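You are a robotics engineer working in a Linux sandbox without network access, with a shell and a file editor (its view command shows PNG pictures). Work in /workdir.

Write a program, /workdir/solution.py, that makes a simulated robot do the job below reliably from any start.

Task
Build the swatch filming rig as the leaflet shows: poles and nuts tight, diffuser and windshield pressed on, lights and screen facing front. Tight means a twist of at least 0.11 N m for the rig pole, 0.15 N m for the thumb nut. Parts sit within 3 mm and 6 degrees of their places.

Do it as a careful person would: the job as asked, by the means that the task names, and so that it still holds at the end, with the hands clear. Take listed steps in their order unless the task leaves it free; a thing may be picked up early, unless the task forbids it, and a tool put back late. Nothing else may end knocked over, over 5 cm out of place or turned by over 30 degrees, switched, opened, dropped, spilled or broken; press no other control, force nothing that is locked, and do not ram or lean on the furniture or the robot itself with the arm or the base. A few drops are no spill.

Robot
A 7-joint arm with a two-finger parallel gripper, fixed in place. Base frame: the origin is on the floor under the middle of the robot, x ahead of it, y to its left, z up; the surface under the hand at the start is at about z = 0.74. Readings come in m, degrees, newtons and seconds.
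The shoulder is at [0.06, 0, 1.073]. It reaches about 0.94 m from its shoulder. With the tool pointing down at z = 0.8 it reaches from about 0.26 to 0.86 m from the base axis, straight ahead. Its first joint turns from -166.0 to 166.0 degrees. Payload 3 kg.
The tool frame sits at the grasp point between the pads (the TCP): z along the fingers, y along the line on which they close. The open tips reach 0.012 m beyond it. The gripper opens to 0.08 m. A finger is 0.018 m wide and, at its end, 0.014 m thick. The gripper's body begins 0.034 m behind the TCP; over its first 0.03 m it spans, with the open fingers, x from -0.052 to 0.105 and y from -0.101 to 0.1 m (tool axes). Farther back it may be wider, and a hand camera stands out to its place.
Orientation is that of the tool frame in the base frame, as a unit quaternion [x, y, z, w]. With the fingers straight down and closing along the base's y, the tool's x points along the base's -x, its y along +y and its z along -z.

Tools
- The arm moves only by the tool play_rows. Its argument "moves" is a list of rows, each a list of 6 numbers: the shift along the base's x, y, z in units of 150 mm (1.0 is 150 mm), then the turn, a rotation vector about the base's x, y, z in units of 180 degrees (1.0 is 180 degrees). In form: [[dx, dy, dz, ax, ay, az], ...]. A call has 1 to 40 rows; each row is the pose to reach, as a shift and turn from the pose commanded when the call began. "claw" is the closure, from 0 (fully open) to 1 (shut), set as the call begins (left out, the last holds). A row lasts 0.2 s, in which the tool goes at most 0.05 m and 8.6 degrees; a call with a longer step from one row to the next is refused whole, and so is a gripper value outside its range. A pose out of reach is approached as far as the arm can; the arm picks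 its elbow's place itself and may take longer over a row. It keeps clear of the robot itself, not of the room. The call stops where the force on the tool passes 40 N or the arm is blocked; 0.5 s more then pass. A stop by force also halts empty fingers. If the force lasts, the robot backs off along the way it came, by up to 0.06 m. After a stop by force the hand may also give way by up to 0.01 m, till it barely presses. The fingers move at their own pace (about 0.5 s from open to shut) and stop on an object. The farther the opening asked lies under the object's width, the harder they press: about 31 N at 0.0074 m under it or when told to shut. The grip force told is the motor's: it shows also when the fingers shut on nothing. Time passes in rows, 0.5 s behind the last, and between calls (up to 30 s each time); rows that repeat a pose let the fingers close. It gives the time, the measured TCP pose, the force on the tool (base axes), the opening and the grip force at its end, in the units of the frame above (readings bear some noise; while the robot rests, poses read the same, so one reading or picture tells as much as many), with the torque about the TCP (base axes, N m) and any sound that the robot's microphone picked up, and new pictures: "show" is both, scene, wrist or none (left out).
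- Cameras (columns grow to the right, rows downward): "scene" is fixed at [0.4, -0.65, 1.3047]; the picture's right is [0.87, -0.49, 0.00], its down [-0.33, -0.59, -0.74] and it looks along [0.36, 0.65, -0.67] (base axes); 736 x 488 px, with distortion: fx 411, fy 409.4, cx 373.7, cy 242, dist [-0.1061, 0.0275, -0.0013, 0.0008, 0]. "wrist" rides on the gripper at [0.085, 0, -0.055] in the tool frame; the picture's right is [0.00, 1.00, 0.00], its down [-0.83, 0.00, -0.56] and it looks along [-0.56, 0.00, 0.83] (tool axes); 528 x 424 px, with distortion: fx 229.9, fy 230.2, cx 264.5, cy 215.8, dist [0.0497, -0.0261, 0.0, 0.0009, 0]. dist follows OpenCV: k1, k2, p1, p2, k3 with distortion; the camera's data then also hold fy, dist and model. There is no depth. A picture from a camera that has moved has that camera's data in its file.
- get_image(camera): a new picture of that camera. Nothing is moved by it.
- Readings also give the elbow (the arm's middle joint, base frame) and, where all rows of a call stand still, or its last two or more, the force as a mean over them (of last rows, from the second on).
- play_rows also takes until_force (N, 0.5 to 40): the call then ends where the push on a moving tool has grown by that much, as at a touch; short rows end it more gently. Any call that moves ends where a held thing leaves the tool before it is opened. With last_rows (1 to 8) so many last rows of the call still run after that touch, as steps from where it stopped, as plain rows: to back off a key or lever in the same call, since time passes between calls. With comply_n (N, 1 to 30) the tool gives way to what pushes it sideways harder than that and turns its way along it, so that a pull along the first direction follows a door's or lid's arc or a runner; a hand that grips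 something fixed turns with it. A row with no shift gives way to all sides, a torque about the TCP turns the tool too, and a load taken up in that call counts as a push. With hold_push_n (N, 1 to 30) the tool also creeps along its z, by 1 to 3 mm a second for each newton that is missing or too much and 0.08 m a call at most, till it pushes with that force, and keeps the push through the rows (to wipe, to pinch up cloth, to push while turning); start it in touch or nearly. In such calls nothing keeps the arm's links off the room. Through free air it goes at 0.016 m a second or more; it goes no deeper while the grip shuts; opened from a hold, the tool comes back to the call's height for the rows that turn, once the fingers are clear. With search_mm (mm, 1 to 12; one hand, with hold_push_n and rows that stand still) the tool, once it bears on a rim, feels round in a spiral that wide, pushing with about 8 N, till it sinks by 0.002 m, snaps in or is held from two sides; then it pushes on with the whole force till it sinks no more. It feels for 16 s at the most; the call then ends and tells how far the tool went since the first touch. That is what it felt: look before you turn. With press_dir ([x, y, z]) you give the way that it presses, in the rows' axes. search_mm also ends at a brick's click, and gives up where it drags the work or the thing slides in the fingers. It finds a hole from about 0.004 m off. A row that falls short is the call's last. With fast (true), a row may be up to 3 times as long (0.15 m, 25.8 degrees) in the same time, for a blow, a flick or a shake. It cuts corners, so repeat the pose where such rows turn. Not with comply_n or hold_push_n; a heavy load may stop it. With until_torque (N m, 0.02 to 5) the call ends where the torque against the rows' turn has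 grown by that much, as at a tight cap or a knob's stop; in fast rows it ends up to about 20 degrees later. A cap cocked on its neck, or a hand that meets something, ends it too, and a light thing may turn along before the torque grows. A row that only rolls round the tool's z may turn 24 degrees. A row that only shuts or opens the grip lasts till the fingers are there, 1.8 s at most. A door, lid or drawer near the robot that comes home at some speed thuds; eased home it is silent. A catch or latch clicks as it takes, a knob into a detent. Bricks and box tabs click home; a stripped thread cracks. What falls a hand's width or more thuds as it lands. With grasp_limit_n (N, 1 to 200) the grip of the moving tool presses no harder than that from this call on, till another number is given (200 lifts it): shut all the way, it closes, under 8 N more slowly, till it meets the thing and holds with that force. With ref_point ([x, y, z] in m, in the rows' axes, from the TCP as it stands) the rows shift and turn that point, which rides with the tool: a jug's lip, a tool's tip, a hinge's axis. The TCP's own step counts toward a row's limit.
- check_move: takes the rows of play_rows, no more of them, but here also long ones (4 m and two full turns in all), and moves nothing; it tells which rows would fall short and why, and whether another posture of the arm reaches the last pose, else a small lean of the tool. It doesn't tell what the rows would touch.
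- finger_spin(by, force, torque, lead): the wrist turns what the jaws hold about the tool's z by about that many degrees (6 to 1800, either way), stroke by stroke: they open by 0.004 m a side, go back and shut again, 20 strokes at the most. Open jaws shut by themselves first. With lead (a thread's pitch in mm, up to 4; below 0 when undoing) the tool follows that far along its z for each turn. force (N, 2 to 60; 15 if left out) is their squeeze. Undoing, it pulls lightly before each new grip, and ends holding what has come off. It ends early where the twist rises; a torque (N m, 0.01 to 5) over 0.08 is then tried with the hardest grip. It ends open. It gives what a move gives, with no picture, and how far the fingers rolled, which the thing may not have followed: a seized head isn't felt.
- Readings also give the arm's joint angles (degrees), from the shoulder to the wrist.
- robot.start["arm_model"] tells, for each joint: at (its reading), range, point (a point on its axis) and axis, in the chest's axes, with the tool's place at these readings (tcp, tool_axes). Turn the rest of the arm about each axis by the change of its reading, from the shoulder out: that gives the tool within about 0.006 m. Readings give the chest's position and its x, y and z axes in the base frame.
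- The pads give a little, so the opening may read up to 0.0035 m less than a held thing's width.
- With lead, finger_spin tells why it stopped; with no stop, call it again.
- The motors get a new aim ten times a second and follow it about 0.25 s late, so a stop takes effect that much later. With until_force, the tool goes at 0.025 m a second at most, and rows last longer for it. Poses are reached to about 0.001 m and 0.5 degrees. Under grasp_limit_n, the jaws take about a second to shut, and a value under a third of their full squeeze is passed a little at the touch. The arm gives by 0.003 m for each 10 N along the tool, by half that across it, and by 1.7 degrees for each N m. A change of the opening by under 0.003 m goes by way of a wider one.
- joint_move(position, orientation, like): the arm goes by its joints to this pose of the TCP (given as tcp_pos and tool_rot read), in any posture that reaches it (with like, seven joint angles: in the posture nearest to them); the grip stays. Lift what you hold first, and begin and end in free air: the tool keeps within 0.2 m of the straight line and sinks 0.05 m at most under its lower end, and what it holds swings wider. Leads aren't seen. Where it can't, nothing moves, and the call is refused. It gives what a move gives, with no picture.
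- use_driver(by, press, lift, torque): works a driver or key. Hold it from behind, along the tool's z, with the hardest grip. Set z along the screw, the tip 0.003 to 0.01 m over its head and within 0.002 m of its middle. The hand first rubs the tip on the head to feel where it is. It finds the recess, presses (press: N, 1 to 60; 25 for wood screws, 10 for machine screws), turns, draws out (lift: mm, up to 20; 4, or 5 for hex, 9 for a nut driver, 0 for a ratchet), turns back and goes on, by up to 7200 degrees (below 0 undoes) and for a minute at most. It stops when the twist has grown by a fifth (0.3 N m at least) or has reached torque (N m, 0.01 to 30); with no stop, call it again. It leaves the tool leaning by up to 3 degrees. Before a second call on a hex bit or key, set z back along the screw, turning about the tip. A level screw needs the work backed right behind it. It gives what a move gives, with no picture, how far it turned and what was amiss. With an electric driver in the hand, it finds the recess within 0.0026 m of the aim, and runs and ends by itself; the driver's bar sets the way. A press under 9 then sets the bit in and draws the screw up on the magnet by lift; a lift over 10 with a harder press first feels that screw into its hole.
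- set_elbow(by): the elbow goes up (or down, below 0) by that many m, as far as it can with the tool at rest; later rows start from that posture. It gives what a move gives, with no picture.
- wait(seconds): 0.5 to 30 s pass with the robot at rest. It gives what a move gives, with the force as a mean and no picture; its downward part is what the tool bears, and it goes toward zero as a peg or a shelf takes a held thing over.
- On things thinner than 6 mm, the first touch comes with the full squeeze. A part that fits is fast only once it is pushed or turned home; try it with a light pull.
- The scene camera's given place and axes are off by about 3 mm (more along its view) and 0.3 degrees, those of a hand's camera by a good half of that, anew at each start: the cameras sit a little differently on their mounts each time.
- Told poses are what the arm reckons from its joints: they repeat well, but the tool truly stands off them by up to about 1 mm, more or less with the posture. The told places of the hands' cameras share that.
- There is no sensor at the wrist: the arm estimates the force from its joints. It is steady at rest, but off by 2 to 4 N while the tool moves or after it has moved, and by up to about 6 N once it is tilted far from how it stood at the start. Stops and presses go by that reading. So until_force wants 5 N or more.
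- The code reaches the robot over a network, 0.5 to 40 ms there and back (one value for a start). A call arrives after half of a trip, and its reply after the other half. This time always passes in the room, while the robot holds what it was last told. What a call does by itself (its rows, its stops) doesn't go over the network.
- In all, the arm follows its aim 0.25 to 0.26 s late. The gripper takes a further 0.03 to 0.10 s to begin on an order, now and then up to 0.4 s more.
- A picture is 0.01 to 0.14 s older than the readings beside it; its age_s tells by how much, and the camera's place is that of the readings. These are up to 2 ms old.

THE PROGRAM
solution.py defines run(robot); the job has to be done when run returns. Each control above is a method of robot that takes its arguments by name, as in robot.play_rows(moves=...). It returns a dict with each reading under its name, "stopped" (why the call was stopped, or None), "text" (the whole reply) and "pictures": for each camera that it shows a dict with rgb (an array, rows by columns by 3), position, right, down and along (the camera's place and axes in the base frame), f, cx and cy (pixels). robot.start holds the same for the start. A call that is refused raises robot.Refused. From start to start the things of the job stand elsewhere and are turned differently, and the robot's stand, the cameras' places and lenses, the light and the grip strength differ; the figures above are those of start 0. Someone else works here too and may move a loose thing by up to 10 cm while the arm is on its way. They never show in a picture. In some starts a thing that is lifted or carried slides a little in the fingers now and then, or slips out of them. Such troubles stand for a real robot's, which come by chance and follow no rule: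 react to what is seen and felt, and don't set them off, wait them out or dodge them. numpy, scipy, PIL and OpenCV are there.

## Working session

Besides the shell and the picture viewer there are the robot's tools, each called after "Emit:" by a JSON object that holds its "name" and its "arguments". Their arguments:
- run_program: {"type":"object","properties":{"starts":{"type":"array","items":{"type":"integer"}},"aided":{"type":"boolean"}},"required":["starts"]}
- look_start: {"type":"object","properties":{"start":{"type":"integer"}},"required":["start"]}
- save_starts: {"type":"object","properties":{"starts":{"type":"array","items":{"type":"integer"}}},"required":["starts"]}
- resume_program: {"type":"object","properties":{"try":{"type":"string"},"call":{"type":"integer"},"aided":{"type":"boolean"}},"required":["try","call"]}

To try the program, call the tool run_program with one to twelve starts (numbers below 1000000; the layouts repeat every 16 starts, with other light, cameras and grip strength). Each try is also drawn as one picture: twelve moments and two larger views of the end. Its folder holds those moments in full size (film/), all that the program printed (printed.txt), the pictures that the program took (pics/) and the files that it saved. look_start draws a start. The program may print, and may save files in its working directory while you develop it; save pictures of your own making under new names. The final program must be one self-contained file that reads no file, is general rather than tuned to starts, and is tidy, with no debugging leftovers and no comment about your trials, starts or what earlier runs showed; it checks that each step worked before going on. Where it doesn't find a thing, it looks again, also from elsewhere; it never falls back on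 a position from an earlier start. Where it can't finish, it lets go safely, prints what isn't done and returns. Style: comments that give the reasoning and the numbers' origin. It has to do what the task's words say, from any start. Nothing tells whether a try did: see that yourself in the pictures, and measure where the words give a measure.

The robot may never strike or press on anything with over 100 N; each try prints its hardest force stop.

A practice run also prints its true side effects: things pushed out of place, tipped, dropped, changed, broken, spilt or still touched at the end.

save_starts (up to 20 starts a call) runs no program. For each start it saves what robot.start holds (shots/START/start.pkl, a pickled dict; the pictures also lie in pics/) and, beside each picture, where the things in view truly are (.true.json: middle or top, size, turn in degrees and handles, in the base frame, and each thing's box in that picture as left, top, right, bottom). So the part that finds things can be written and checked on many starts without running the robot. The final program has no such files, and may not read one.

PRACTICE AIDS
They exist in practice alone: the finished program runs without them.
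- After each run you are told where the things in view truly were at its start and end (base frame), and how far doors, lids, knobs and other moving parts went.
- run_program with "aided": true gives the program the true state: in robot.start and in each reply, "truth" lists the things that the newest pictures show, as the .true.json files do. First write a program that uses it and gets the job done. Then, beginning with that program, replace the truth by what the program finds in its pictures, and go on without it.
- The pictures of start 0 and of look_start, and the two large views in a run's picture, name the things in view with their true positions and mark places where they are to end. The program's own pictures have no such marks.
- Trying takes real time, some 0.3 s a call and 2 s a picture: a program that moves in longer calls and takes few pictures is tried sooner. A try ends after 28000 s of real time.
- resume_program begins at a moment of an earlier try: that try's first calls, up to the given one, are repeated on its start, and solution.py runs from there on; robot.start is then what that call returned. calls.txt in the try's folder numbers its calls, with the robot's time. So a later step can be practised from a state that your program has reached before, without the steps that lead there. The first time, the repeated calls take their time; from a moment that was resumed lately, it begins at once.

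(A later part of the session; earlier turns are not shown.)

```bash
cd /workdir && cat src/a_geom.py src/b_parts.py
```

```text
import functools
import itertools
from collections import namedtuple

import cv2
import numpy as np
from scipy import ndimage
from scipy.spatial import KDTree
from scipy.spatial.transform import Rotation

# Lengths are in mm and angles in degrees, poses are 4 x 4 matrices in the base frame.
TABLE = 740.0
X, Y, Z = np.eye(3)


class Trouble(Exception):
    """A step did not work; the message says what was seen or felt."""


# ----------------------------------------------------------------------------- poses

def unit(v):
    return v / np.maximum(np.linalg.norm(v, axis=-1, keepdims=True), 1e-9)


def norm(v):
    return np.linalg.norm(v, axis=-1)


def dot(a, b):
    return (a * b).sum(-1)


def shift(*offset):
    pose = np.eye(4)
    pose[:3, 3] = np.ravel(offset)
    return pose


def turn(axis, degrees=1.0):
    """A turn by degrees about a unit axis, or by a rotation vector in degrees."""
    pose = np.eye(4)
    pose[:3, :3] = cv2.Rodrigues(np.radians(degrees) * np.asarray(axis, float))[0]
    return pose


def inv(pose):
    return np.linalg.inv(pose)


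def carry(pose, points):
    return np.asarray(points, float) @ pose[:3, :3].T + pose[:3, 3]


def carry_each(poses, points):
    """The points as carried by each of the poses: an array of poses by 3 by points."""
    return poses[:, :3, :3] @ points.T + poses[:, :3, 3:]


def rotvec(pose):
    return Rotation.from_matrix(pose[..., :3, :3]).as_rotvec(degrees=True)


def difference(a, b):
    """The shift and the rotation vector (base axes) that lead from pose a to pose b."""
    return b[:3, 3] - a[:3, 3], rotvec(b @ inv(a))


def nudged(pose, offset, rotation, about=None):
    about = pose[:3, 3] if about is None else about
    return shift(about + offset) @ turn(rotation) @ shift(-about) @ pose


def angle(a, b):
    return np.degrees(np.arccos(np.clip(dot(unit(a), unit(b)), -1, 1)))


def bearing(v):
    return np.degrees(np.arctan2(v[..., 1], v[..., 0]))


def wrap(degrees):
    return (degrees + 180) % 360 - 180


def spread(low, high, step):
    return np.linspace(low, high, max(2, int(np.ceil((high - low) / step)) + 1))


# ----------------------------------------------------------------------------- solids
# One model of each thing serves for finding it, for measuring it and for keeping clear of it.
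# Edges are cut into strokes of a few points each; averaging along a stroke tames the grain.

STROKE = 4

# Each paint's tone and its spread, measured against the table's white: the logarithms of its
# brightness, of red over green and of green over blue.
PAINTS = {"dark": ((-2.0, 0.02, 0.02), (1.45, 0.2, 0.25)), "metal": ((-0.6, -0.02, -0.025), (0.4, 0.06, 0.06)),
          "milky": ((-0.1, 0.012, 0.042), (0.8, 0.04, 0.032)), "white": ((-0.3, 0.03, 0.068), (0.8, 0.05, 0.042)),
          "cream": ((-0.1, 0.04, 0.11), (0.8, 0.07, 0.09)), "wood": ((-0.6, 0.21, 0.34), (0.9, 0.1, 0.15)),
          "red": ((-0.8, 1.35, 0.02), (0.9, 0.5, 0.2)), "pink": ((-0.8, 0.58, -0.23), (0.7, 0.2, 0.12)),
          "blue": ((-1.0, -0.36, -0.35), (0.7, 0.2, 0.18)), "teal": ((-0.6, -0.28, 0.05), (0.8, 0.18, 0.12)),
          "yellow": ((-0.6, 0.2, 0.9), (0.9, 0.13, 0.45)), "orange": ((-0.9, 0.52, 0.95), (0.9, 0.2, 0.5)),
          "diodes": ((-0.9, 0.06, 0.3), (0.8, 0.12, 0.3))}
# A mix of red, green and blue that rises on stepping off a paint. For the coloured paints it is
# blind to grey, and so to shadows.
FADES = {"dark": (1, 1, 1), "cream": (-1, -1, -1), "red": (-4, 2, 2), "pink": (-3, 3, 0), "blue": (6, 0, -6),
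         "yellow": (-1, -1, 2), "orange": (-1.5, 0, 1.5), "teal": (4, -2, -2), "white": (-3, -1, 4), "wood": (-2, 0, 2)}


def strokes(count):
    """Fractions of an edge's length, as count strokes."""
    return ((np.arange(count * STROKE) + 0.5) / (count * STROKE)).reshape(count, STROKE, 1)


def slab(origin, ray, low, high):
    """From where to where along a ray one coordinate lies between low and high."""
    ray = np.where(np.abs(ray) < 1e-9, 1e-9, ray)
    a, b = (low - origin) / ray, (high - origin) / ray
    return np.minimum(a, b), np.maximum(a, b)


def outside(excess):
    """Signed distance from the amounts by which points exceed a solid's bounds."""
    return norm(np.maximum(excess, 0)) + np.minimum(excess.max(-1), 0)


class Box:
    """A block; each extent is (low, high), or one number for a width about zero."""

    def __init__(self, x, y, z, paint=None, bevel=0.8):
        spans = [(-s / 2, s / 2) if np.isscalar(s) else sorted(s) for s in (x, y, z)]
        self.low, self.high = np.array(spans, float).T
        self.middle, self.half = (self.low + self.high) / 2, (self.high - self.low) / 2
        self.paint, self.bevel = paint, bevel

    def edges(self):
        """Yields strokes with the normals of the two faces that meet there."""
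        for k in range(3):
            along, first, second = np.roll(np.eye(3), -k, 0)
            reach = self.half[k] - min(max(self.bevel, 1.5), self.half[k] / 2)
            run = (2 * strokes(int(np.clip(round(reach / 4.5), 1, 8))) - 1) * reach * along
            for a, b in itertools.product((first, -first), (second, -second)):
                yield self.middle + (a + b) * self.half + run, a, b

    def flanks(self, eye):
        return []

    def skin(self, step):
        """Yields points on the surface with their normals."""
        for k in range(3):
            for side in (-1, 1):
                axes = [spread(low, high, step) for low, high in zip(self.low, self.high)]
                axes[k] = [self.middle[k] + side * self.half[k]]
                yield np.stack(np.meshgrid(*axes), -1).reshape(-1, 3), side * np.eye(3)[k]

    def distance(self, points):
        return outside(np.abs(points - self.middle) - self.half)

    def blocks(self, eye, rays, grow):
        enter, leave = slab(eye, rays, self.low - grow, self.high + grow)
        return np.maximum(enter.max(-1), 0) < np.minimum(leave.min(-1), 1)


class Round:
    """A solid turned about z from (radius, height) pairs, with a bore right through if given."""

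    def __init__(self, profile, paint=None, at=(0, 0), bore=0.0, bevel=0.4):
        self.radii, self.heights = np.array(profile, float).T
        self.at = np.array([*at, 0.0])
        self.paint, self.bore, self.bevel = paint, bore, bevel
        self.low, self.high = (self.at + side * self.radii.max() * (X + Y) + self.heights[end] * Z
                               for side, end in ((-1, 0), (1, -1)))

    @staticmethod
    def spokes(turns):
        return np.cos(2 * np.pi * turns) * X + np.sin(2 * np.pi * turns) * Y

    def edges(self):
        for end, cap in ((0, -Z), (-1, Z)):
            for radius, side in ((self.radii[end], 1), (self.bore, -1)):
                if radius > 1.5:
                    out = self.spokes(strokes(int(np.clip(1.2 * radius, 6, 28))))
                    yield self.at + radius * out + self.heights[end] * Z, cap, side * out

    def flanks(self, eye):
        """Yields the strokes where the line of sight grazes the wall, with the wall's normals."""
        eye = eye - self.at
        for r0, r1, z0, z1 in zip(self.radii, self.radii[1:], self.heights, self.heights[1:]):
            part = 0.05 + 0.9 * strokes(int(np.ceil((z1 - z0) / 11)))
            radius, z, slope = r0 + (r1 - r0) * part, z0 + (z1 - z0) * part, (r0 - r1) / (z1 - z0)
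            cosine = (radius + slope * (z - eye[2])) / max(norm(eye[:2]), 1e-6)
            if np.abs(cosine).max() < 0.95 and z1 - z0 > 1.2:
                for side in (-1, 1):
                    out = self.spokes(bearing(eye) / 360 + side * np.arccos(cosine) / (2 * np.pi))
                    yield self.at + radius * out + z * Z, unit(out + slope * Z)

    def skin(self, step):
        def ring(radius):
            count = max(1, int(2 * np.pi * radius / step) + 1)
            return self.spokes(np.arange(count)[:, None] / count)

        for z in spread(self.heights[0], self.heights[-1], step):
            for radius, side in ((np.interp(z, self.heights, self.radii), 1), (self.bore, -1)):
                if radius:
                    yield self.at + radius * ring(radius) + z * Z, side * ring(radius)
        for end, cap in ((0, -Z), (-1, Z)):
            for radius in spread(self.bore, self.radii[end], step)[bool(self.bore):-1]:
                yield self.at + radius * ring(radius) + self.heights[end] * Z, cap

    def distance(self, points):
        radius, z = norm(points[..., :2] - self.at[:2]), points[..., 2]
        radial = radius - np.interp(z, self.heights, self.radii)
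        if self.bore:
            radial = np.maximum(radial, self.bore - radius)
        return outside(np.stack([radial, np.maximum(self.heights[0] - z, z - self.heights[-1])], -1))

    def blocks(self, eye, rays, grow):
        eye = eye - self.at
        square = np.maximum(dot(rays[..., :2], rays[..., :2]), 1e-9)
        nearest = -dot(rays[..., :2], eye[..., :2]) / square
        miss = norm(eye[..., :2]) ** 2 - nearest ** 2 * square

        def chord(radius):
            half = np.sqrt(np.maximum(radius ** 2 - miss, 0) / square)
            return nearest - half, nearest + half

        hit = np.zeros(rays.shape[:-1], bool)
        for k in range(len(self.radii) - 1):
            # A cone counts as its outer cylinder when grown, as its inner one when shrunk.
            radius = (max if grow > 0 else min)(self.radii[k:k + 2]) + grow
            low, high = slab(eye[..., 2], rays[..., 2], self.heights[k] - grow, self.heights[k + 1] + grow)
            enter, leave = chord(radius)
            enter, leave = np.maximum(np.maximum(enter, low), 0), np.minimum(np.minimum(leave, high), 1)
            into, out_of = chord(self.bore and self.bore - grow)
            hit |= (enter < leave) & ~((into <= enter) & (leave <= out_of))
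        return hit


def rim(width, depth, at):
    """The mouth of an oblong pocket in a top face, as strokes with their faces' normals."""
    for along, across, length, span in ((X, Y, width, depth), (Y, X, depth, width)):
        run = (strokes(int(np.clip(round(length / 12), 1, 4))) - 0.5) * (length - 2) * along
        for side in (-1, 1):
            yield np.array(at) + run + side * span / 2 * across, Z, -side * across


class Shape:
    """A rigid thing made of solids. Marks are further edges and decals further paint, without bulk."""

    def __init__(self, *solids, marks=(), decals=(), sought=(), step=4.0):
        self.solids = solids
        self.sought = sought or tuple(solid.paint for solid in solids if solid.paint)[:1]
        edges, skin = [], []
        for index, solid in enumerate(solids):
            def exposed(points):
                gaps = [other.distance(points) for other in solids if other is not solid]
                return np.min(gaps + [np.ones(points.shape[:-1])], 0) > 0.3

            for points, a, b in solid.edges():
                edge = np.stack(np.broadcast_arrays(points, a, b, solid.bevel, FADES.get(solid.paint, 0)), 1)
                edges.append(edge[exposed(points).all(1)])
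            for points, normals in solid.skin(step):
                skin.append(np.stack(np.broadcast_arrays(points, normals, index), 1)[exposed(points)])
        edges += [np.stack(np.broadcast_arrays(*edge, 0, 0), 1) for mark in marks for edge in mark]
        self.edges = np.concatenate(edges).transpose(1, 0, 2, 3)
        self.points, self.normals, owner = np.concatenate(skin).transpose(1, 0, 2)
        self.paints = np.array([solid.paint for solid in solids], object)[owner[:, 0].astype(int)]
        for decal in decals:
            self.paints[decal.distance(self.points) < 0] = decal.paint
        self.middle = (self.points.min(0) + self.points.max(0)) / 2
        self.radius = norm(self.points - self.middle).max()
        self.bounds = np.array([(solid.low, solid.high) for solid in solids])
        self.corners = np.array([c for box in self.bounds for c in itertools.product(*box.T)])

    def distance(self, points):
        return np.min([solid.distance(points) for solid in self.solids], 0)

    def blocks(self, eye, points, grow):
        """Whether the thing, grown by so much, stands between the eye and each point."""
        return np.any([solid.blocks(eye, points - eye, grow) for solid in self.solids], 0)

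    def outline(self, eye):
        """The strokes seen from eye: points, direction across, fade, and which form the silhouette."""
        points, a, b, bevel, fade = self.edges
        sight = unit(points - eye)
        facing_a, facing_b = -dot(a, sight).mean(1), -dot(b, sight).mean(1)
        outer = facing_a * facing_b < 0
        across = unit(np.cross(np.cross(a, b), sight))
        across *= np.where(dot(across, a + b).sum(1) < 0, -1, 1)[:, None, None]
        rounded = points + bevel * (np.where(outer[:, None, None], across, unit(a + b)) - a - b)
        keep = outer | (np.minimum(facing_a, facing_b) > 0.2)
        found = [(points[keep], rounded[keep], across[keep], fade[keep, 0], outer[keep])]
        for solid in self.solids:
            found += [(p, p, n, np.ones((len(p), 3)) * FADES.get(solid.paint, 0), np.ones(len(p), bool))
                      for p, n in solid.flanks(eye)]
        columns = [np.concatenate(column) for column in zip(*found)]
        seen = ~self.blocks(eye, columns[0], -0.6).any(1)
        points, rounded, across, fade, outer = (column[seen] for column in columns)
        before_itself = self.blocks(eye, 2 * (points + 1.5 * across) - eye, -0.1).any(1)
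        return rounded, across, fade, outer & ~before_itself


class Body:
    """A shape at a pose."""

    def __init__(self, shape, pose):
        self.shape, self.pose = shape, pose

    @property
    def middle(self):
        return carry(self.pose, self.shape.middle)

    @property
    def points(self):
        return carry(self.pose, self.shape.points)

    def distance(self, points):
        return self.shape.distance(carry(inv(self.pose), points))

    def blocks(self, eye, points, grow):
        rays = points - eye
        along = np.clip(dot(rays, self.middle - eye) / dot(rays, rays), 0, 1)
        near = norm(eye + along[..., None] * rays - self.middle) < self.shape.radius + grow
        if near.any():
            back = inv(self.pose)
            near[near] = self.shape.blocks(carry(back, eye), carry(back, points[near]), grow)
        return near


# ----------------------------------------------------------------------------- the kit
# Sizes are measured on close pictures of the parts. A part's x runs to the right and its y to
# the back as the leaflet draws it, z up from its lowest face; the two rings have z along the
# direction in which they shine.

# Where a part may be pinched: closing axis, width there, points between the pads, reluctance.
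Grip = namedtuple("Grip", "axis width anchors cost", defaults=[0.0])
# How a part may be found: the axis that points up, and how high it stands in which holder.
Rest = namedtuple("Rest", "up height holder", defaults=[0.0, None])


class Kind(Shape):
    """A kind of part. turns: in how many turns about z it fits alike. steady: how it may be set down."""

    def __init__(self, name, *solids, rests=(Rest(Z),), steady=(), grips=(), rough=(), turns=1, **more):
        super().__init__(*solids, **more)
        self.name, self.rests, self.steady, self.grips, self.rough = name, rests, steady, grips, rough
        self.alike = np.array([turn(Z, 360 * k / turns) for k in range(turns)])

    def resting(self, up, height=0.0):
        """Its pose when it rests over the base frame's origin with the given axis up."""
        pose = turn(X, 180) if up[2] < 0 else turn(unit(np.cross(up, Z)), angle(up, Z))
        x, y, _ = carry(pose, self.middle)
        return shift(-x, -y, TABLE + height - carry(pose, self.points)[:, 2].min()) @ pose


def rests(*ups):
    return [Rest(up) for up in ups]


DECK = 24.0                     # height of the foot's top
STUD_X, STUD_Y = 95.0, 30.0     # the foot's two studs
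POLE_BODY = 75.0
BAR_TOP = 16.0
SOCKET_X = 60.0                 # the bar's outer sockets; a third lies between them
PEG, PEG_LENGTH = 11.4, 12.0    # the square peg of the microphone and both lights
RING_PEG_END = 147.0            # from the ring light's centre
ROUND = 24                      # the turns in which a round part is tried

PARTS_BLOCK = Shape(Box((-83, 27), 44, (-6, 12.5), "wood", 2.0))
FILTER_HOLDER = Shape(Box(60, 40, (-4, 15), "wood", 2.0))
PHONE_STAND = Shape(Box(100, 56, (-6, 20.5), "wood", 2.0))
REMOTE_HOLDER = Shape(Box(50, 40, (-4, 12), "wood", 2.0))

FOOT = Kind(
    "rig foot", Box(230, 120, (0, DECK), "dark", 1.0),
    *[Round([(3, DECK), (3, 32), (2.2, 33)], at=(x, STUD_Y)) for x in (-STUD_X, STUD_X)],
    marks=[rim(62, 25, (0, 20, DECK - 0.5)), rim(76, 11, (0, -40, DECK - 0.5)), rim(32, 12, (80, -30, DECK - 0.5))],
    step=6)
POLE = Kind(
    "rig pole", Round([(11, 0), (11, POLE_BODY)], "metal"), Round([(3, POLE_BODY), (3, 98), (2, 99)]),
    rests=rests(Z, X), steady=[Z], turns=ROUND, grips=[Grip(Y, 22, [66 * Z, 52 * Z])])
BATTERY = Kind(
    "battery pack", Box(60, 23, (0, 34), "white", 2.5), rests=rests(Z, Y, X), steady=[Z], turns=2,
    grips=[Grip(Y, 23, [20 * Z]), Grip(X, 60, [20 * Z], 0.5)])
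BAR = Kind(
    "cross bar", Box(220, 26, (0, BAR_TOP), "dark", 1.0),
    marks=[rim(12.5, 12.5, (x, 0, BAR_TOP - 0.5)) for x in (-SOCKET_X, 0, SOCKET_X)],
    rough=[(shift(by * Y), 66) for by in (-20, 20)],
    rests=rests(Z, -Z, Y), steady=[Z, Y], turns=2,
    grips=[Grip(Y, 26, [8 * Z]), Grip(Y, 26, [(-30, 0, 8), (30, 0, 8)], 1.0)])
NUT = Kind(
    "thumb nut", Round([(12.7, 0), (12.7, 15.8)], "red", bevel=1.0), rests=rests(Z, -Z, X), steady=[Z, X], turns=ROUND,
    grips=[Grip(Y, 25.5, [7.5 * Z])])
MICROPHONE = Kind(
    "microphone", Box(PEG, PEG, (0, PEG_LENGTH), bevel=0.5), Round([(10.4, PEG_LENGTH), (10.4, 45)], "blue", bevel=1.2),
    Round([(7.9, 45), (7.9, 64), (5.5, 69)], "metal"), rests=[Rest(Z), Rest(X), Rest(Z, 6)], steady=[Z], turns=4,
    grips=[Grip(turn(Z, by)[:3, 0], 20.8, [34 * Z]) for by in range(0, 90, 15)])
FILL_LIGHT = Kind(
    "fill light", Box(PEG, PEG, (0, PEG_LENGTH), bevel=0.5), Round([(8.5, PEG_LENGTH), (8.5, 30)]),
    Box(39.6, (-8.2, 13.8), (30, 70), "dark", 1.0),
    *[Box((20 * side, 23 * side), (-16, 2), (30, 70), "dark", 0.4) for side in (-1, 1)],
    *[Box((16.3 * side, 20 * side), (-16, -13), (30, 70), "dark", 0.4) for side in (-1, 1)],
    Box(40, (-16, -8), (30, 33), "dark", 0.4), decals=[Box(34, (-9, -7), (33, 67), "diodes")],
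    rests=[Rest(Z, 6, PARTS_BLOCK), *rests(-Y, Y, X, -X, -Z, Z)], steady=[-Y, Y],
    grips=[Grip(X, 46, [(0, -6, 54)])])
FILTER = Kind(
    "colour filter", Box(38, 3, (0, 50), "orange", 0.3), rests=[Rest(Z, 4, FILTER_HOLDER), Rest(Y)], steady=[Y],
    turns=2, grips=[Grip(Y, 3, [42 * Z]), Grip(X, 38, [42 * Z], 2.0)])
WINDSHIELD = Kind(
    "foam windshield", Round([(12, 0), (14.1, 3), (14.6, 17), (14.2, 28.5), (11, 33.7), (1, 35.5)], "pink"),
    rests=rests(Z, X), steady=[Z], turns=ROUND, grips=[Grip(Y, 28, [17 * Z])])
RING_LIGHT = Kind(
    "ring light", Round([(62, 0), (62, 18)], "dark", bore=40),
    Box(22, (PEG_LENGTH - RING_PEG_END, -60), (1, 17), "dark"),
    Box(PEG, (-RING_PEG_END, PEG_LENGTH - RING_PEG_END), (9 - PEG / 2, 9 + PEG / 2), bevel=0.5),
    Round([(60, 18), (60, 18.5)], "cream", bore=40.5, bevel=0),
    sought=("dark", "cream"), rests=rests(Z, -Z), steady=[Z, -Z],
    grips=[Grip(X, 22, [(0, -78, 9), (0, -90, 9)]), Grip(X, 22, [(-51, 0, 9), (51, 0, 9)], 1.0)])
DIFFUSER = Kind(
    "diffuser ring", Round([(59, 0), (59, 11)], "milky", bore=41), steady=[Z], turns=ROUND,
    grips=[Grip(X, 18, [(50, 0, 5.5)])])
REMOTE = Kind(
    "shutter remote", Box(30, 9.5, (0, 50), "yellow", 2.5), decals=[Box(15, 10, (26, 42), "dark"), Box(9, 10, (11, 20))],
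    rests=[Rest(Z), Rest(Z, 4, REMOTE_HOLDER), *rests(Y, X)], steady=[Z], turns=2,
    rough=[(turn(Z, by), 32) for by in (-40, -20, 20, 40)], grips=[Grip(X, 30, [36 * Z]), Grip(Y, 9.5, [40 * Z], 1.0)])
PHONE = Kind(
    "phone", Box(74, 9, (0, 146), "teal", 3.0), decals=[Box(70, (-5, -4), (3, 143), "dark")], sought=("dark", "teal"),
    rests=[Rest(Z, 6, PHONE_STAND), *rests(-Y, Y)], steady=[-Y],
    grips=[Grip(X, 74, [125 * Z, 105 * Z]), Grip(Y, 9, [125 * Z], 1.0)])
EMPTY_HOLDER = Kind("remote's holder", *REMOTE_HOLDER.solids, turns=2)
# The leaflet is a board that leans back by 30 degrees. It is found by its dark last picture.
LEAFLET = Shape(Box(420, (0, 3), (-1, 304), bevel=0), step=8)
LEAFLET_PICTURE = Kind("leaflet", Box((61, 191), (-0.3, 0), (11.5, 78.5), "dark", 0),
                       rests=[Rest(turn(X, 30)[:3, 2], 17)])

# One step of the leaflet. seat: the part's place in the foot's frame. guides: what it has to
# meet. entry: how far it slides from the first touch to its seat. torque: how tight, in N m.
Step = namedtuple("Step", "name kind seat guides entry torque", defaults=[0.0])
BAR_SEAT = shift(0, STUD_Y, DECK + POLE_BODY)
SOCKET = BAR_SEAT @ shift(0, 0, BAR_TOP - PEG_LENGTH)
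RING_SEAT = SOCKET @ shift(0, 9, RING_PEG_END) @ turn(X, 90)
# Within a panel of the leaflet the low part comes first, as the tall ones would be in the hand's way.
STEPS = [
    Step("battery pack", BATTERY, shift(0, 20, 12), ["foot"], 12),
    Step("left pole", POLE, shift(-STUD_X, STUD_Y, DECK), ["foot"], 9, 0.2),
    Step("right pole", POLE, shift(STUD_X, STUD_Y, DECK), ["foot"], 9, 0.2),
    Step("cross bar", BAR, BAR_SEAT, ["left pole", "right pole"], 24),
    Step("left nut", NUT, BAR_SEAT @ shift(-STUD_X, 0, BAR_TOP), ["left pole", "cross bar"], 8, 0.23),
    Step("right nut", NUT, BAR_SEAT @ shift(STUD_X, 0, BAR_TOP), ["right pole", "cross bar"], 8, 0.23),
    Step("fill light", FILL_LIGHT, SOCKET @ shift(SOCKET_X, 0, 0), ["cross bar"], PEG_LENGTH),
    Step("microphone", MICROPHONE, SOCKET @ shift(-SOCKET_X, 0, 0), ["cross bar"], PEG_LENGTH),
    Step("colour filter", FILTER, SOCKET @ shift(SOCKET_X, -10.5, 33), ["fill light"], 37),
    Step("windshield", WINDSHIELD, SOCKET @ shift(-SOCKET_X, 0, 44), ["microphone"], 24),
    Step("ring light", RING_LIGHT, RING_SEAT, ["cross bar"], PEG_LENGTH),
    Step("diffuser", DIFFUSER, RING_SEAT @ shift(0, 0, 18.5), ["ring light"], 4),
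    Step("shutter remote", REMOTE, shift(80, -30, 8), ["foot"], 16),
    Step("phone", PHONE, shift(0, -40, 6), ["foot"], 18)]
```

```bash
cd /workdir && cat src/c_view.py src/d_arm.py
```

```text
# ----------------------------------------------------------------------------- pictures

class Mount:
    """Where a camera sits on its carrier (the tool or the base): as told, and the error found in that."""

    def __init__(self, picture, carrier):
        told = shift(1000 * np.asarray(picture["position"]))
        axes = np.array([picture[name] for name in ("right", "down", "along")], float).T
        told[:3, :3] = Rotation.from_matrix(axes).as_matrix()
        self.told, self.error = inv(carrier) @ told, np.eye(4)


class View:
    """One picture. Its place is reckoned from the tool's pose, so that eye and hand share one error."""

    def __init__(self, picture, mount, carrier, covers=()):
        self.mount, self.carrier, self.covers = mount, carrier, list(covers)
        self.focal = np.array([picture["f"], picture.get("fy", picture["f"])])
        self.centre = np.array([picture["cx"], picture["cy"]])
        self.dist = picture.get("dist", np.zeros(5))
        rgb = np.asarray(picture["rgb"], np.float32)
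        self.size = np.array(rgb.shape[1::-1])
        few = cv2.blur(rgb, (5, 5))[:2 * len(rgb) // 3:4, ::4].reshape(-1, 3)
        level = few.min(1)
        self.rgb = rgb / np.median(few[level >= np.percentile(level, 70)], 0)

    def tone(self):
        smooth = cv2.GaussianBlur(self.rgb, None, 0.9) + 0.03
        return np.log(np.dstack([smooth.mean(2), smooth[..., :2] / smooth[..., 1:]]))

    def unhidden(self):
        """An image that is 0 at the picture's border and where the hand is in the way, else 1."""
        return np.pad(1 - self.silhouette(self.covers)[2:-2, 2:-2], 2)

    def silhouette(self, bodies):
        pixels = np.mgrid[1:self.size[0]:3, 1:self.size[1]:3].T.astype(np.float32)
        rays = cv2.undistortPoints((pixels.reshape(-1, 1, 2) - self.centre) / self.focal, np.eye(3), np.array(self.dist))
        far = carry(self.pose, 3000 * np.c_[rays[:, 0], np.ones(len(rays))]).reshape(*pixels.shape[:2], 3)
        hit = sum((body.blocks(self.eye, far, 2) for body in bodies), np.zeros(pixels.shape[:2])) > 0
        return cv2.resize(hit.astype(np.float32), self.size)

    @property
    def pose(self):
        return self.carrier @ self.mount.told @ self.mount.error

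    @property
    def eye(self):
        return self.pose[:3, 3]

    def project(self, points):
        """Pixels of base-frame points (OpenCV's lens model); far off the picture if out of view."""
        local = carry(inv(self.pose), points)
        depth = np.maximum(local[..., 2], 1e-3)
        x, y = np.clip(local[..., 0] / depth, -9, 9), np.clip(local[..., 1] / depth, -9, 9)
        k1, k2, p1, p2, k3 = self.dist
        r = x * x + y * y
        gain = 1 + r * (k1 + r * (k2 + r * k3))
        bent = np.stack([x * gain + 2 * p1 * x * y + p2 * (r + 2 * x * x),
                         y * gain + 2 * p2 * x * y + p1 * (r + 2 * y * y)], -1)
        return np.where(r[..., None] < 2.6, bent * self.focal + self.centre, -999).astype(np.float32)

    def sees(self, points, others=(), margin=3):
        pixels = self.project(points)
        seen = ((pixels > margin) & (pixels < self.size - 1 - margin)).all(-1)
        for body in [*self.covers, *others]:
            if seen.any():
                seen[seen] = ~body.blocks(self.eye, points[seen] + 3 * unit(self.eye - points[seen]), 1.2)
        return seen

    def sample(self, points, image):
        return read_off(image, self.project(points))


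def read_off(image, pixels):
    values = cv2.remap(image, pixels.reshape(len(pixels), -1, 2), None, cv2.INTER_LINEAR,
                       borderMode=cv2.BORDER_REPLICATE)
    return values.reshape(pixels.shape[:-1] + image.shape[2:])


class Edges:
    """How the colour changes across a body's strokes, up to reach pixels to either side."""

    STEP = 0.5

    def __init__(self, body, views, others, reach):
        self.offsets = np.arange(-reach, reach + 0.01, self.STEP)
        columns = []
        for index, view in enumerate(views):
            points, across, fade, outer = body.shape.outline(carry(inv(body.pose), view.eye))
            points, across = carry(body.pose, points), across @ body.pose[:3, :3].T
            seen = view.sees(points, [other for other in others if other is not body]).all(1)
            if seen.any():
                points, across = points[seen], across[seen]
                pixel = 1 / np.maximum(norm(view.project(points + across) - view.project(points)).mean(1), 0.05)
                line = points[:, :, None] + across[:, :, None] * np.outer(pixel, self.offsets)[:, None, :, None]
                columns.append((points.mean(1), unit(across.mean(1)), outer[seen], pixel,
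                                np.full(len(points), index), view.sample(line, view.rgb).mean(1), fade[seen]))
        self.count = sum(len(column[0]) for column in columns)
        if self.count:
            self.points, self.across, self.outer, self.pixel, self.view, colours, fade = (
                np.concatenate(column) for column in zip(*columns))
            slope = ndimage.gaussian_filter1d(colours, 0.6 / self.STEP, 1, order=1, mode="nearest")
            steep = norm(slope) / np.sqrt(3)
            least = steep * np.where(fade.any(1), 0.1, 1)[:, None]
            self.slope = np.clip(dot(slope, fade[:, None]), least, steep) / self.STEP

    def strength(self):
        # A step of 2 % of the table's brightness per pixel is about where grain ends.
        return self.slope ** 2 / (self.slope ** 2 + 0.02 ** 2)

    def nearest(self, width):
        """Offset (pixels) and strength of the likeliest step within about width of each stroke."""
        before, here, after = self.slope[:, :-2], self.slope[:, 1:-1], self.slope[:, 2:]
        likely = here * ((here >= before) & (here > after)) * np.exp(-0.5 * (self.offsets[1:-1] / width) ** 2)
        best = (np.arange(self.count), likely.argmax(1))
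        bend = np.maximum(2 * here[best] - before[best] - after[best], 1e-9)
        between = np.clip((after[best] - before[best]) / (2 * bend), -0.5, 0.5)
        return self.offsets[1:-1][best[1]] + between * self.STEP, self.strength()[:, 1:-1][best] * (likely[best] > 0)

    def support(self, moves):
        """How well a step is borne out where each stroke gets to by each of its moves (pixels)."""
        leading = self.slope / (ndimage.maximum_filter1d(self.slope, 13, 1) + 1e-9)
        peaks = self.strength() * np.sqrt(leading) * (self.slope == ndimage.maximum_filter1d(self.slope, 3, 1))
        # A pixel's doubt in the picture, and 0.7 mm in the model.
        doubt = 0.7 + (0.7 / self.pixel[:, None]) ** 2
        near = np.max([np.roll(peaks, lag, 1) * np.exp(-0.5 * (lag * self.STEP) ** 2 / doubt) for lag in range(-6, 7)], 0)
        index = np.rint((moves - self.offsets[0]) / self.STEP).astype(int) + 1
        return np.take_along_axis(np.pad(near, ((0, 0), (1, 1))), np.clip(index, 0, len(self.offsets) + 1), 1)

    def levers(self, about, axes=np.eye(3)):
        """Pixels that each stroke moves per mm of shift and per degree of turn about a point."""
        spin = np.radians(np.cross(self.points - about, self.across))
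        return np.hstack([self.across @ axes, spin @ axes]) / self.pixel[:, None]

    def pulls(self, width):
        """Offsets with their weights for least squares."""
        offset, strength = self.nearest(width)
        return offset, strength * np.where(self.outer, 1, 0.2) / (1 + (2 * offset / width) ** 2) ** 2 / 0.4 ** 2


def fit(bodies, views, slack, others=(), axes=np.eye(3), about=None, widths=(4, 2.5, 1.5, 1.2, 1.0)):
    """Moves bodies as one onto their edges; returns how far they went.

    slack says how far they may be off. Both are 3 shifts and 3 turns along the given axes.
    """
    about = np.mean([body.middle for body in bodies], 0) if about is None else about
    prior = np.diag(1 / np.maximum(np.array(slack, float), 1e-3) ** 2)
    starts, moved = [body.pose for body in bodies], np.zeros(6)
    for width in widths:
        normal, pull = prior.copy(), -prior @ moved
        for view in views:
            sums = np.zeros((6, 7))
            for body in bodies:
                edges = Edges(body, [view], [*bodies, *others], np.ceil(2 * width) + 2)
                if edges.count:
                    offset, weight = edges.pulls(width)
                    levers = edges.levers(about + axes @ moved[:3], axes)
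                    sums += levers.T * weight @ np.c_[levers, offset]
            # However many edges a picture has, it tells no more than is known of its camera's pose.
            doubt = np.repeat([0.15 + norm(view.eye - about) / 1000, 0.07], 3) ** 2
            sums = np.linalg.solve(np.eye(6) + sums[:, :6] * doubt, sums)
            normal, pull = normal + sums[:, :6], pull + sums[:, 6]
        moved += np.linalg.solve(normal, pull)
        for body, start in zip(bodies, starts):
            body.pose = nudged(start, axes @ moved[:3], axes @ moved[3:], about)
    return moved


def calibrate(bodies, views, widths=(5, 3, 2, 1.5, 1.0, 1.0)):
    """Corrects the camera's mount, in place, so that resting bodies agree between the views."""
    mount = views[0].mount.error
    for width in widths:
        size = 6 + 6 * len(bodies)
        stiffness = 1 / np.array([2, 2, 3, 0.2, 0.2, 0.2] + [50, 50, 0.5, 0.1, 0.1, 20] * len(bodies)) ** 2
        moved = np.zeros(size)
        moved[:6] = np.r_[mount[:3, 3], rotvec(mount)]
        normal, pull = np.diag(stiffness), np.zeros(size)
        for k, body in enumerate(bodies, 1):
            moved[6 * k + 2:6 * k + 5] = body.pose[2, 3] - TABLE, *np.degrees(np.cross(Z, body.pose[:3, 2]))[:2]
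            for view in views:
                edges = Edges(body, [view], bodies, np.ceil(2 * width) + 2)
                if edges.count:
                    offset, weight = edges.pulls(width)
                    levers = np.zeros((edges.count, size))
                    levers[:, :6] = -edges.levers(view.eye, view.pose[:3, :3])
                    levers[:, 6 * k:6 * k + 6] = edges.levers(body.middle)
                    normal += levers.T * weight @ levers
                    pull += levers.T @ (weight * offset)
        step = np.linalg.solve(normal, pull - stiffness * moved).reshape(-1, 2, 3)
        mount[:] = mount @ shift(step[0, 0]) @ turn(step[0, 1])
        for body, (offset, rotation) in zip(bodies, step[1:]):
            body.pose = nudged(body.pose, offset, rotation, body.middle)


# ----------------------------------------------------------------------------- the arm

DOWN = np.diag([-1.0, 1.0, -1.0, 1.0])      # fingers down, the camera looking along +x
FULL_GAP = 80.0
# The links' lengths, read off arm_model, and the elbow's angle when the wrist is farthest out.
UPPER_ARM, FOREARM, ELBOW_ASIDE, WRIST_ASIDE, WRIST_BACK = 316.0, 384.0, 82.5, 88.0, 207.0
STRETCHED = 26.8


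@functools.cache
def hand_shape(gap):
    """The hand in the tool frame: four blocks for the fingers, then the body, camera and flange."""
    fingers = [Box(width, (side * (gap / 2 + inner), side * (gap / 2 + outer)), z)
               for width, inner, outer, z in ((18, 0, 15, (-6, 12)), (21, 6, 25, (-34, -6))) for side in (-1, 1)]
    return Shape(*fingers, Box(34, 204, (-50, -34)), Box(54, 208, (-100, -50)), Box((-52, 0), 44, (-100, -44)),
                 Box((68, 112), 44, (-90, -44)), Box((0, 85), 30, (-105, -70)), Box((-88, 45), 90, (-165, -100)),
                 step=100)


@functools.cache
def hand_in_view(gap):
    return Shape(*hand_shape(gap).solids[:6], step=100)


class Kinematics:
    """The arm's geometry, worked out for many postures (rows of seven joint angles) at once."""

    def __init__(self, start):
        model, chest = start["arm_model"], 1000 * np.array(start["chest position"])
        self.zero, self.limits = np.array(model["at"]), np.array(model["range"]).T
        self.points, self.axes = chest + 1000 * np.array(model["point"]), unit(np.array(model["axis"]))
        self.tool = told_pose(start)
        self.shoulder = self.points[0]

    def forward(self, postures):
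        """The tool's poses, and each joint's point and axis."""
        link, points, axes = np.tile(np.eye(4), (len(postures), 1, 1)), [], []
        for point, axis, change in zip(self.points, self.axes, np.radians(postures - self.zero).T):
            points.append(link[:, :3, :3] @ point + link[:, :3, 3])
            axes.append(link[:, :3, :3] @ axis)
            twist = np.zeros((4, 4))
            twist[:3, :3], twist[:3, 3] = np.cross(np.eye(3), axis), np.cross(point, axis)
            change = change[:, None, None]
            link = link @ (np.eye(4) + np.sin(change) * twist + (1 - np.cos(change)) * (twist @ twist))
        return link @ self.tool, np.stack(points, 1), np.stack(axes, 1)

    def linearised(self, postures, poses):
        """The Jacobians and what is missing to the poses; 300 mm count as much as a radian."""
        tool, points, axes = self.forward(postures)
        jacobian = np.concatenate([np.cross(axes, tool[:, None, :3, 3] - points) / 300, axes], 2)
        spin = np.cross(tool[:, :3, :3], poses[:, :3, :3], axis=1).sum(2) / 2
        return jacobian.transpose(0, 2, 1), np.hstack([(poses - tool)[:, :3, 3] / 300, spin])

    def follow(self, poses, near, spared=()):
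        """Postures for the poses near the given ones, with their ease; a spared joint moves little."""
        poses = np.reshape(poses, (-1, 4, 4))
        postures = np.zeros((len(poses), 7)) + near
        tool = self.forward(postures)[0]
        postures[:, 6] += bearing((tool.transpose(0, 2, 1) @ poses)[:, :2, 0])
        give = np.where(np.isin(np.arange(7), spared), 0.05, 1)[:, None]
        busy = np.arange(len(poses))
        for _ in range(25):
            jacobian, error = self.linearised(postures[busy], poses[busy])
            back = give * jacobian.transpose(0, 2, 1)
            step = np.degrees(back @ np.linalg.solve(jacobian @ back + 2e-3 * np.eye(6), error[..., None]))[..., 0]
            postures[busy] += step / np.maximum(np.abs(step).max(1, keepdims=True) / 20, 1)
            postures[:, :6] = np.clip(postures[:, :6], *self.limits[:, :6])
            postures[:, 3] = np.maximum(postures[:, 3], STRETCHED)
            busy = busy[norm(error) > 2e-4]
            if not len(busy):
                break
        middle = self.limits[:, 6].mean()
        postures[:, 6] = middle + wrap(postures[:, 6] - middle)
        reached = np.abs(self.forward(postures)[0] - poses).max(1) @ [40, 40, 40, 1] < 0.8
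        return postures, np.where(reached, self.ease(postures), -1)

    def every_posture(self, poses):
        """All postures for each pose, by steps of the last joint; NaN where there is none."""
        x, y, ahead, tcp = (poses[:, None, :3, k] for k in range(4))
        roll = np.radians(np.repeat(spread(*self.limits[:, 6], 7), 2))[:, None]
        side = np.cos(roll) * y + np.sin(roll) * x
        out = np.cross(ahead, side)
        span = tcp - WRIST_BACK * ahead - WRIST_ASIDE * out - self.shoulder
        upper, lower = np.hypot([UPPER_ARM, FOREARM], ELBOW_ASIDE)
        with np.errstate(invalid="ignore"):
            elbow = np.radians(STRETCHED) + np.arccos((dot(span, span) - upper ** 2 - lower ** 2) / (2 * upper * lower))
            along = FOREARM + UPPER_ARM * np.cos(elbow) + ELBOW_ASIDE * np.sin(elbow)
            pitch = np.arctan2(dot(span, out), dot(span, ahead)) + np.resize([-1, 1], len(roll)) * np.arccos(
                along / np.hypot(dot(span, out), dot(span, ahead)))
        forearm = np.cos(pitch)[..., None] * ahead + np.sin(pitch)[..., None] * out
        under = unit(along[..., None] * forearm - span)
        hinge = np.cross(forearm, under)
        up = np.cos(elbow)[..., None] * forearm - np.sin(elbow)[..., None] * under
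        lean = np.cross(Z, up)
        lean = unit(lean) * np.sign(dot(lean, hinge))[..., None]

        def about(axis, a, b):
            return np.arctan2(dot(axis, np.cross(a, b)), dot(a, b))

        return np.degrees(np.stack(np.broadcast_arrays(
            about(Z, Y, lean), about(lean, Z, up), about(up, lean, hinge), elbow, about(forearm, hinge, side),
            pitch, roll[:, 0]), -1))

    def ease(self, postures):
        """1 or more well inside the arm's range, 0 at a joint's end or at full stretch."""
        room = np.minimum(postures - self.limits[0], self.limits[1] - postures) / [20, 15, 20, 10, 15, 15, 15]
        return np.nan_to_num(np.minimum(room.min(-1), (postures[..., 3] - STRETCHED) / 30), nan=-1)

    def inverse(self, poses):
        """Postures and their ease: elbow straight up where that will do, else swung aside."""
        poses = np.reshape(poses, (-1, 4, 4))
        toward = bearing(poses[:, :3, 3] - WRIST_BACK * poses[:, :3, 2] - self.shoulder)
        postures, ease = self.follow(poses, np.outer(toward, np.eye(7)[0]) + [0, 25, 0, 85, 0, 60, 0], spared=2)
        hard = np.flatnonzero(ease < 0.6)
        others = self.every_posture(poses[hard])
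        aside = np.abs(np.sin(np.radians(others[..., 1])) * np.sin(np.radians(others[..., 2])))
        easy = np.minimum(self.ease(others), 0.9) * np.nan_to_num(1 - 0.7 * aside ** 2 - np.abs(others[..., 4]) / 1000)
        for k, options, rated in zip(hard, others, easy):
            if rated.max() > max(ease[k], 0):
                postures[k], ease[k] = options[rated.argmax()], rated.max()
        return postures, ease

    def balls(self, postures):
        """Centres and radii of balls that hold the forearm and the wrist."""
        _, points, axes = self.forward(postures)
        wrist, forearm, side, tool = points[:, 5], axes[:, 4], axes[:, 5], axes[:, 6]
        head = points[:, 6] + dot(wrist - points[:, 6], tool)[:, None] * tool
        centres = [head - 30 * tool, head + 20 * tool, wrist, wrist + 75 * side, wrist + 80 * side - 70 * forearm,
                   wrist + 60 * side - 140 * forearm, *[wrist - back * forearm for back in (200, 260, 320, 384)]]
        return np.stack(centres, 1), np.array([55, 52, 58, 58, 45, 45, 62, 62, 65, 70])


def told_pose(reply):
    pose = shift(1000 * np.array(reply["tcp_pos"]))
    pose[:3, :3] = Rotation.from_quat(reply["tool_rot"]).as_matrix()
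    return pose


def line(start, end, step=45.0, turn_step=8.0):
    """Poses along a straight move, within what one row may do (50 mm, 8.6 degrees)."""
    offset, rotation = difference(start, end)
    count = int(np.ceil(max(norm(offset) / step, norm(rotation) / turn_step, 1)))
    return [nudged(start, offset * k / count, rotation * k / count) for k in range(1, count + 1)]


class Arm:
    """The robot's controls in this program's units. aim is the pose last commanded."""

    def __init__(self, robot):
        self.robot = robot
        self.take(robot.start)
        self.aim = self.pose

    def take(self, reply):
        self.reply, self.text = reply, reply["text"]
        self.pose = told_pose(reply)
        self.gap = 1000 * reply["finger_gap"]
        self.force = np.array(reply.get("mean force", reply["wrist_force"]))
        self.joints = np.array(reply["joint angles"])

    def arrived(self, pose):
        offset, rotation = difference(self.pose, pose)
        there = not self.reply["stopped"] and norm(offset) < 4 and norm(rotation) < 2.5
        self.aim = pose if there else self.pose
        return there

    def play(self, poses, gap=None, **options):
        """Goes through the poses; tells whether the arm got to the end of them."""
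        if gap is not None:
            options["claw"] = float(np.clip(1 - gap / FULL_GAP, 0, 1))
        for first in range(0, len(poses), 40):
            part = poses[first:first + 40]
            rows = [(np.concatenate(difference(self.aim, pose)) / np.repeat([150, 180], 3)).tolist() for pose in part]
            self.take(self.robot.play_rows(moves=rows, **options))
            if not self.arrived(part[-1]):
                return False
        return True

    def swing(self, pose, posture):
        """Goes to a pose by the joints, ending in the given posture."""
        self.take(self.robot.joint_move(
            position=(pose[:3, 3] / 1000).tolist(), like=posture.tolist(),
            orientation=Rotation.from_matrix(pose[:3, :3]).as_quat().tolist()))
        return self.arrived(pose)

    def move(self, pose, step=45.0, **options):
        return self.play(line(self.aim, pose, step), **options)

    def move_by(self, offset, step=45.0, **options):
        return self.move(shift(offset) @ self.aim, step, **options)

    def stay(self, rows=1, **options):
        return self.play([self.aim] * rows, **options)
```

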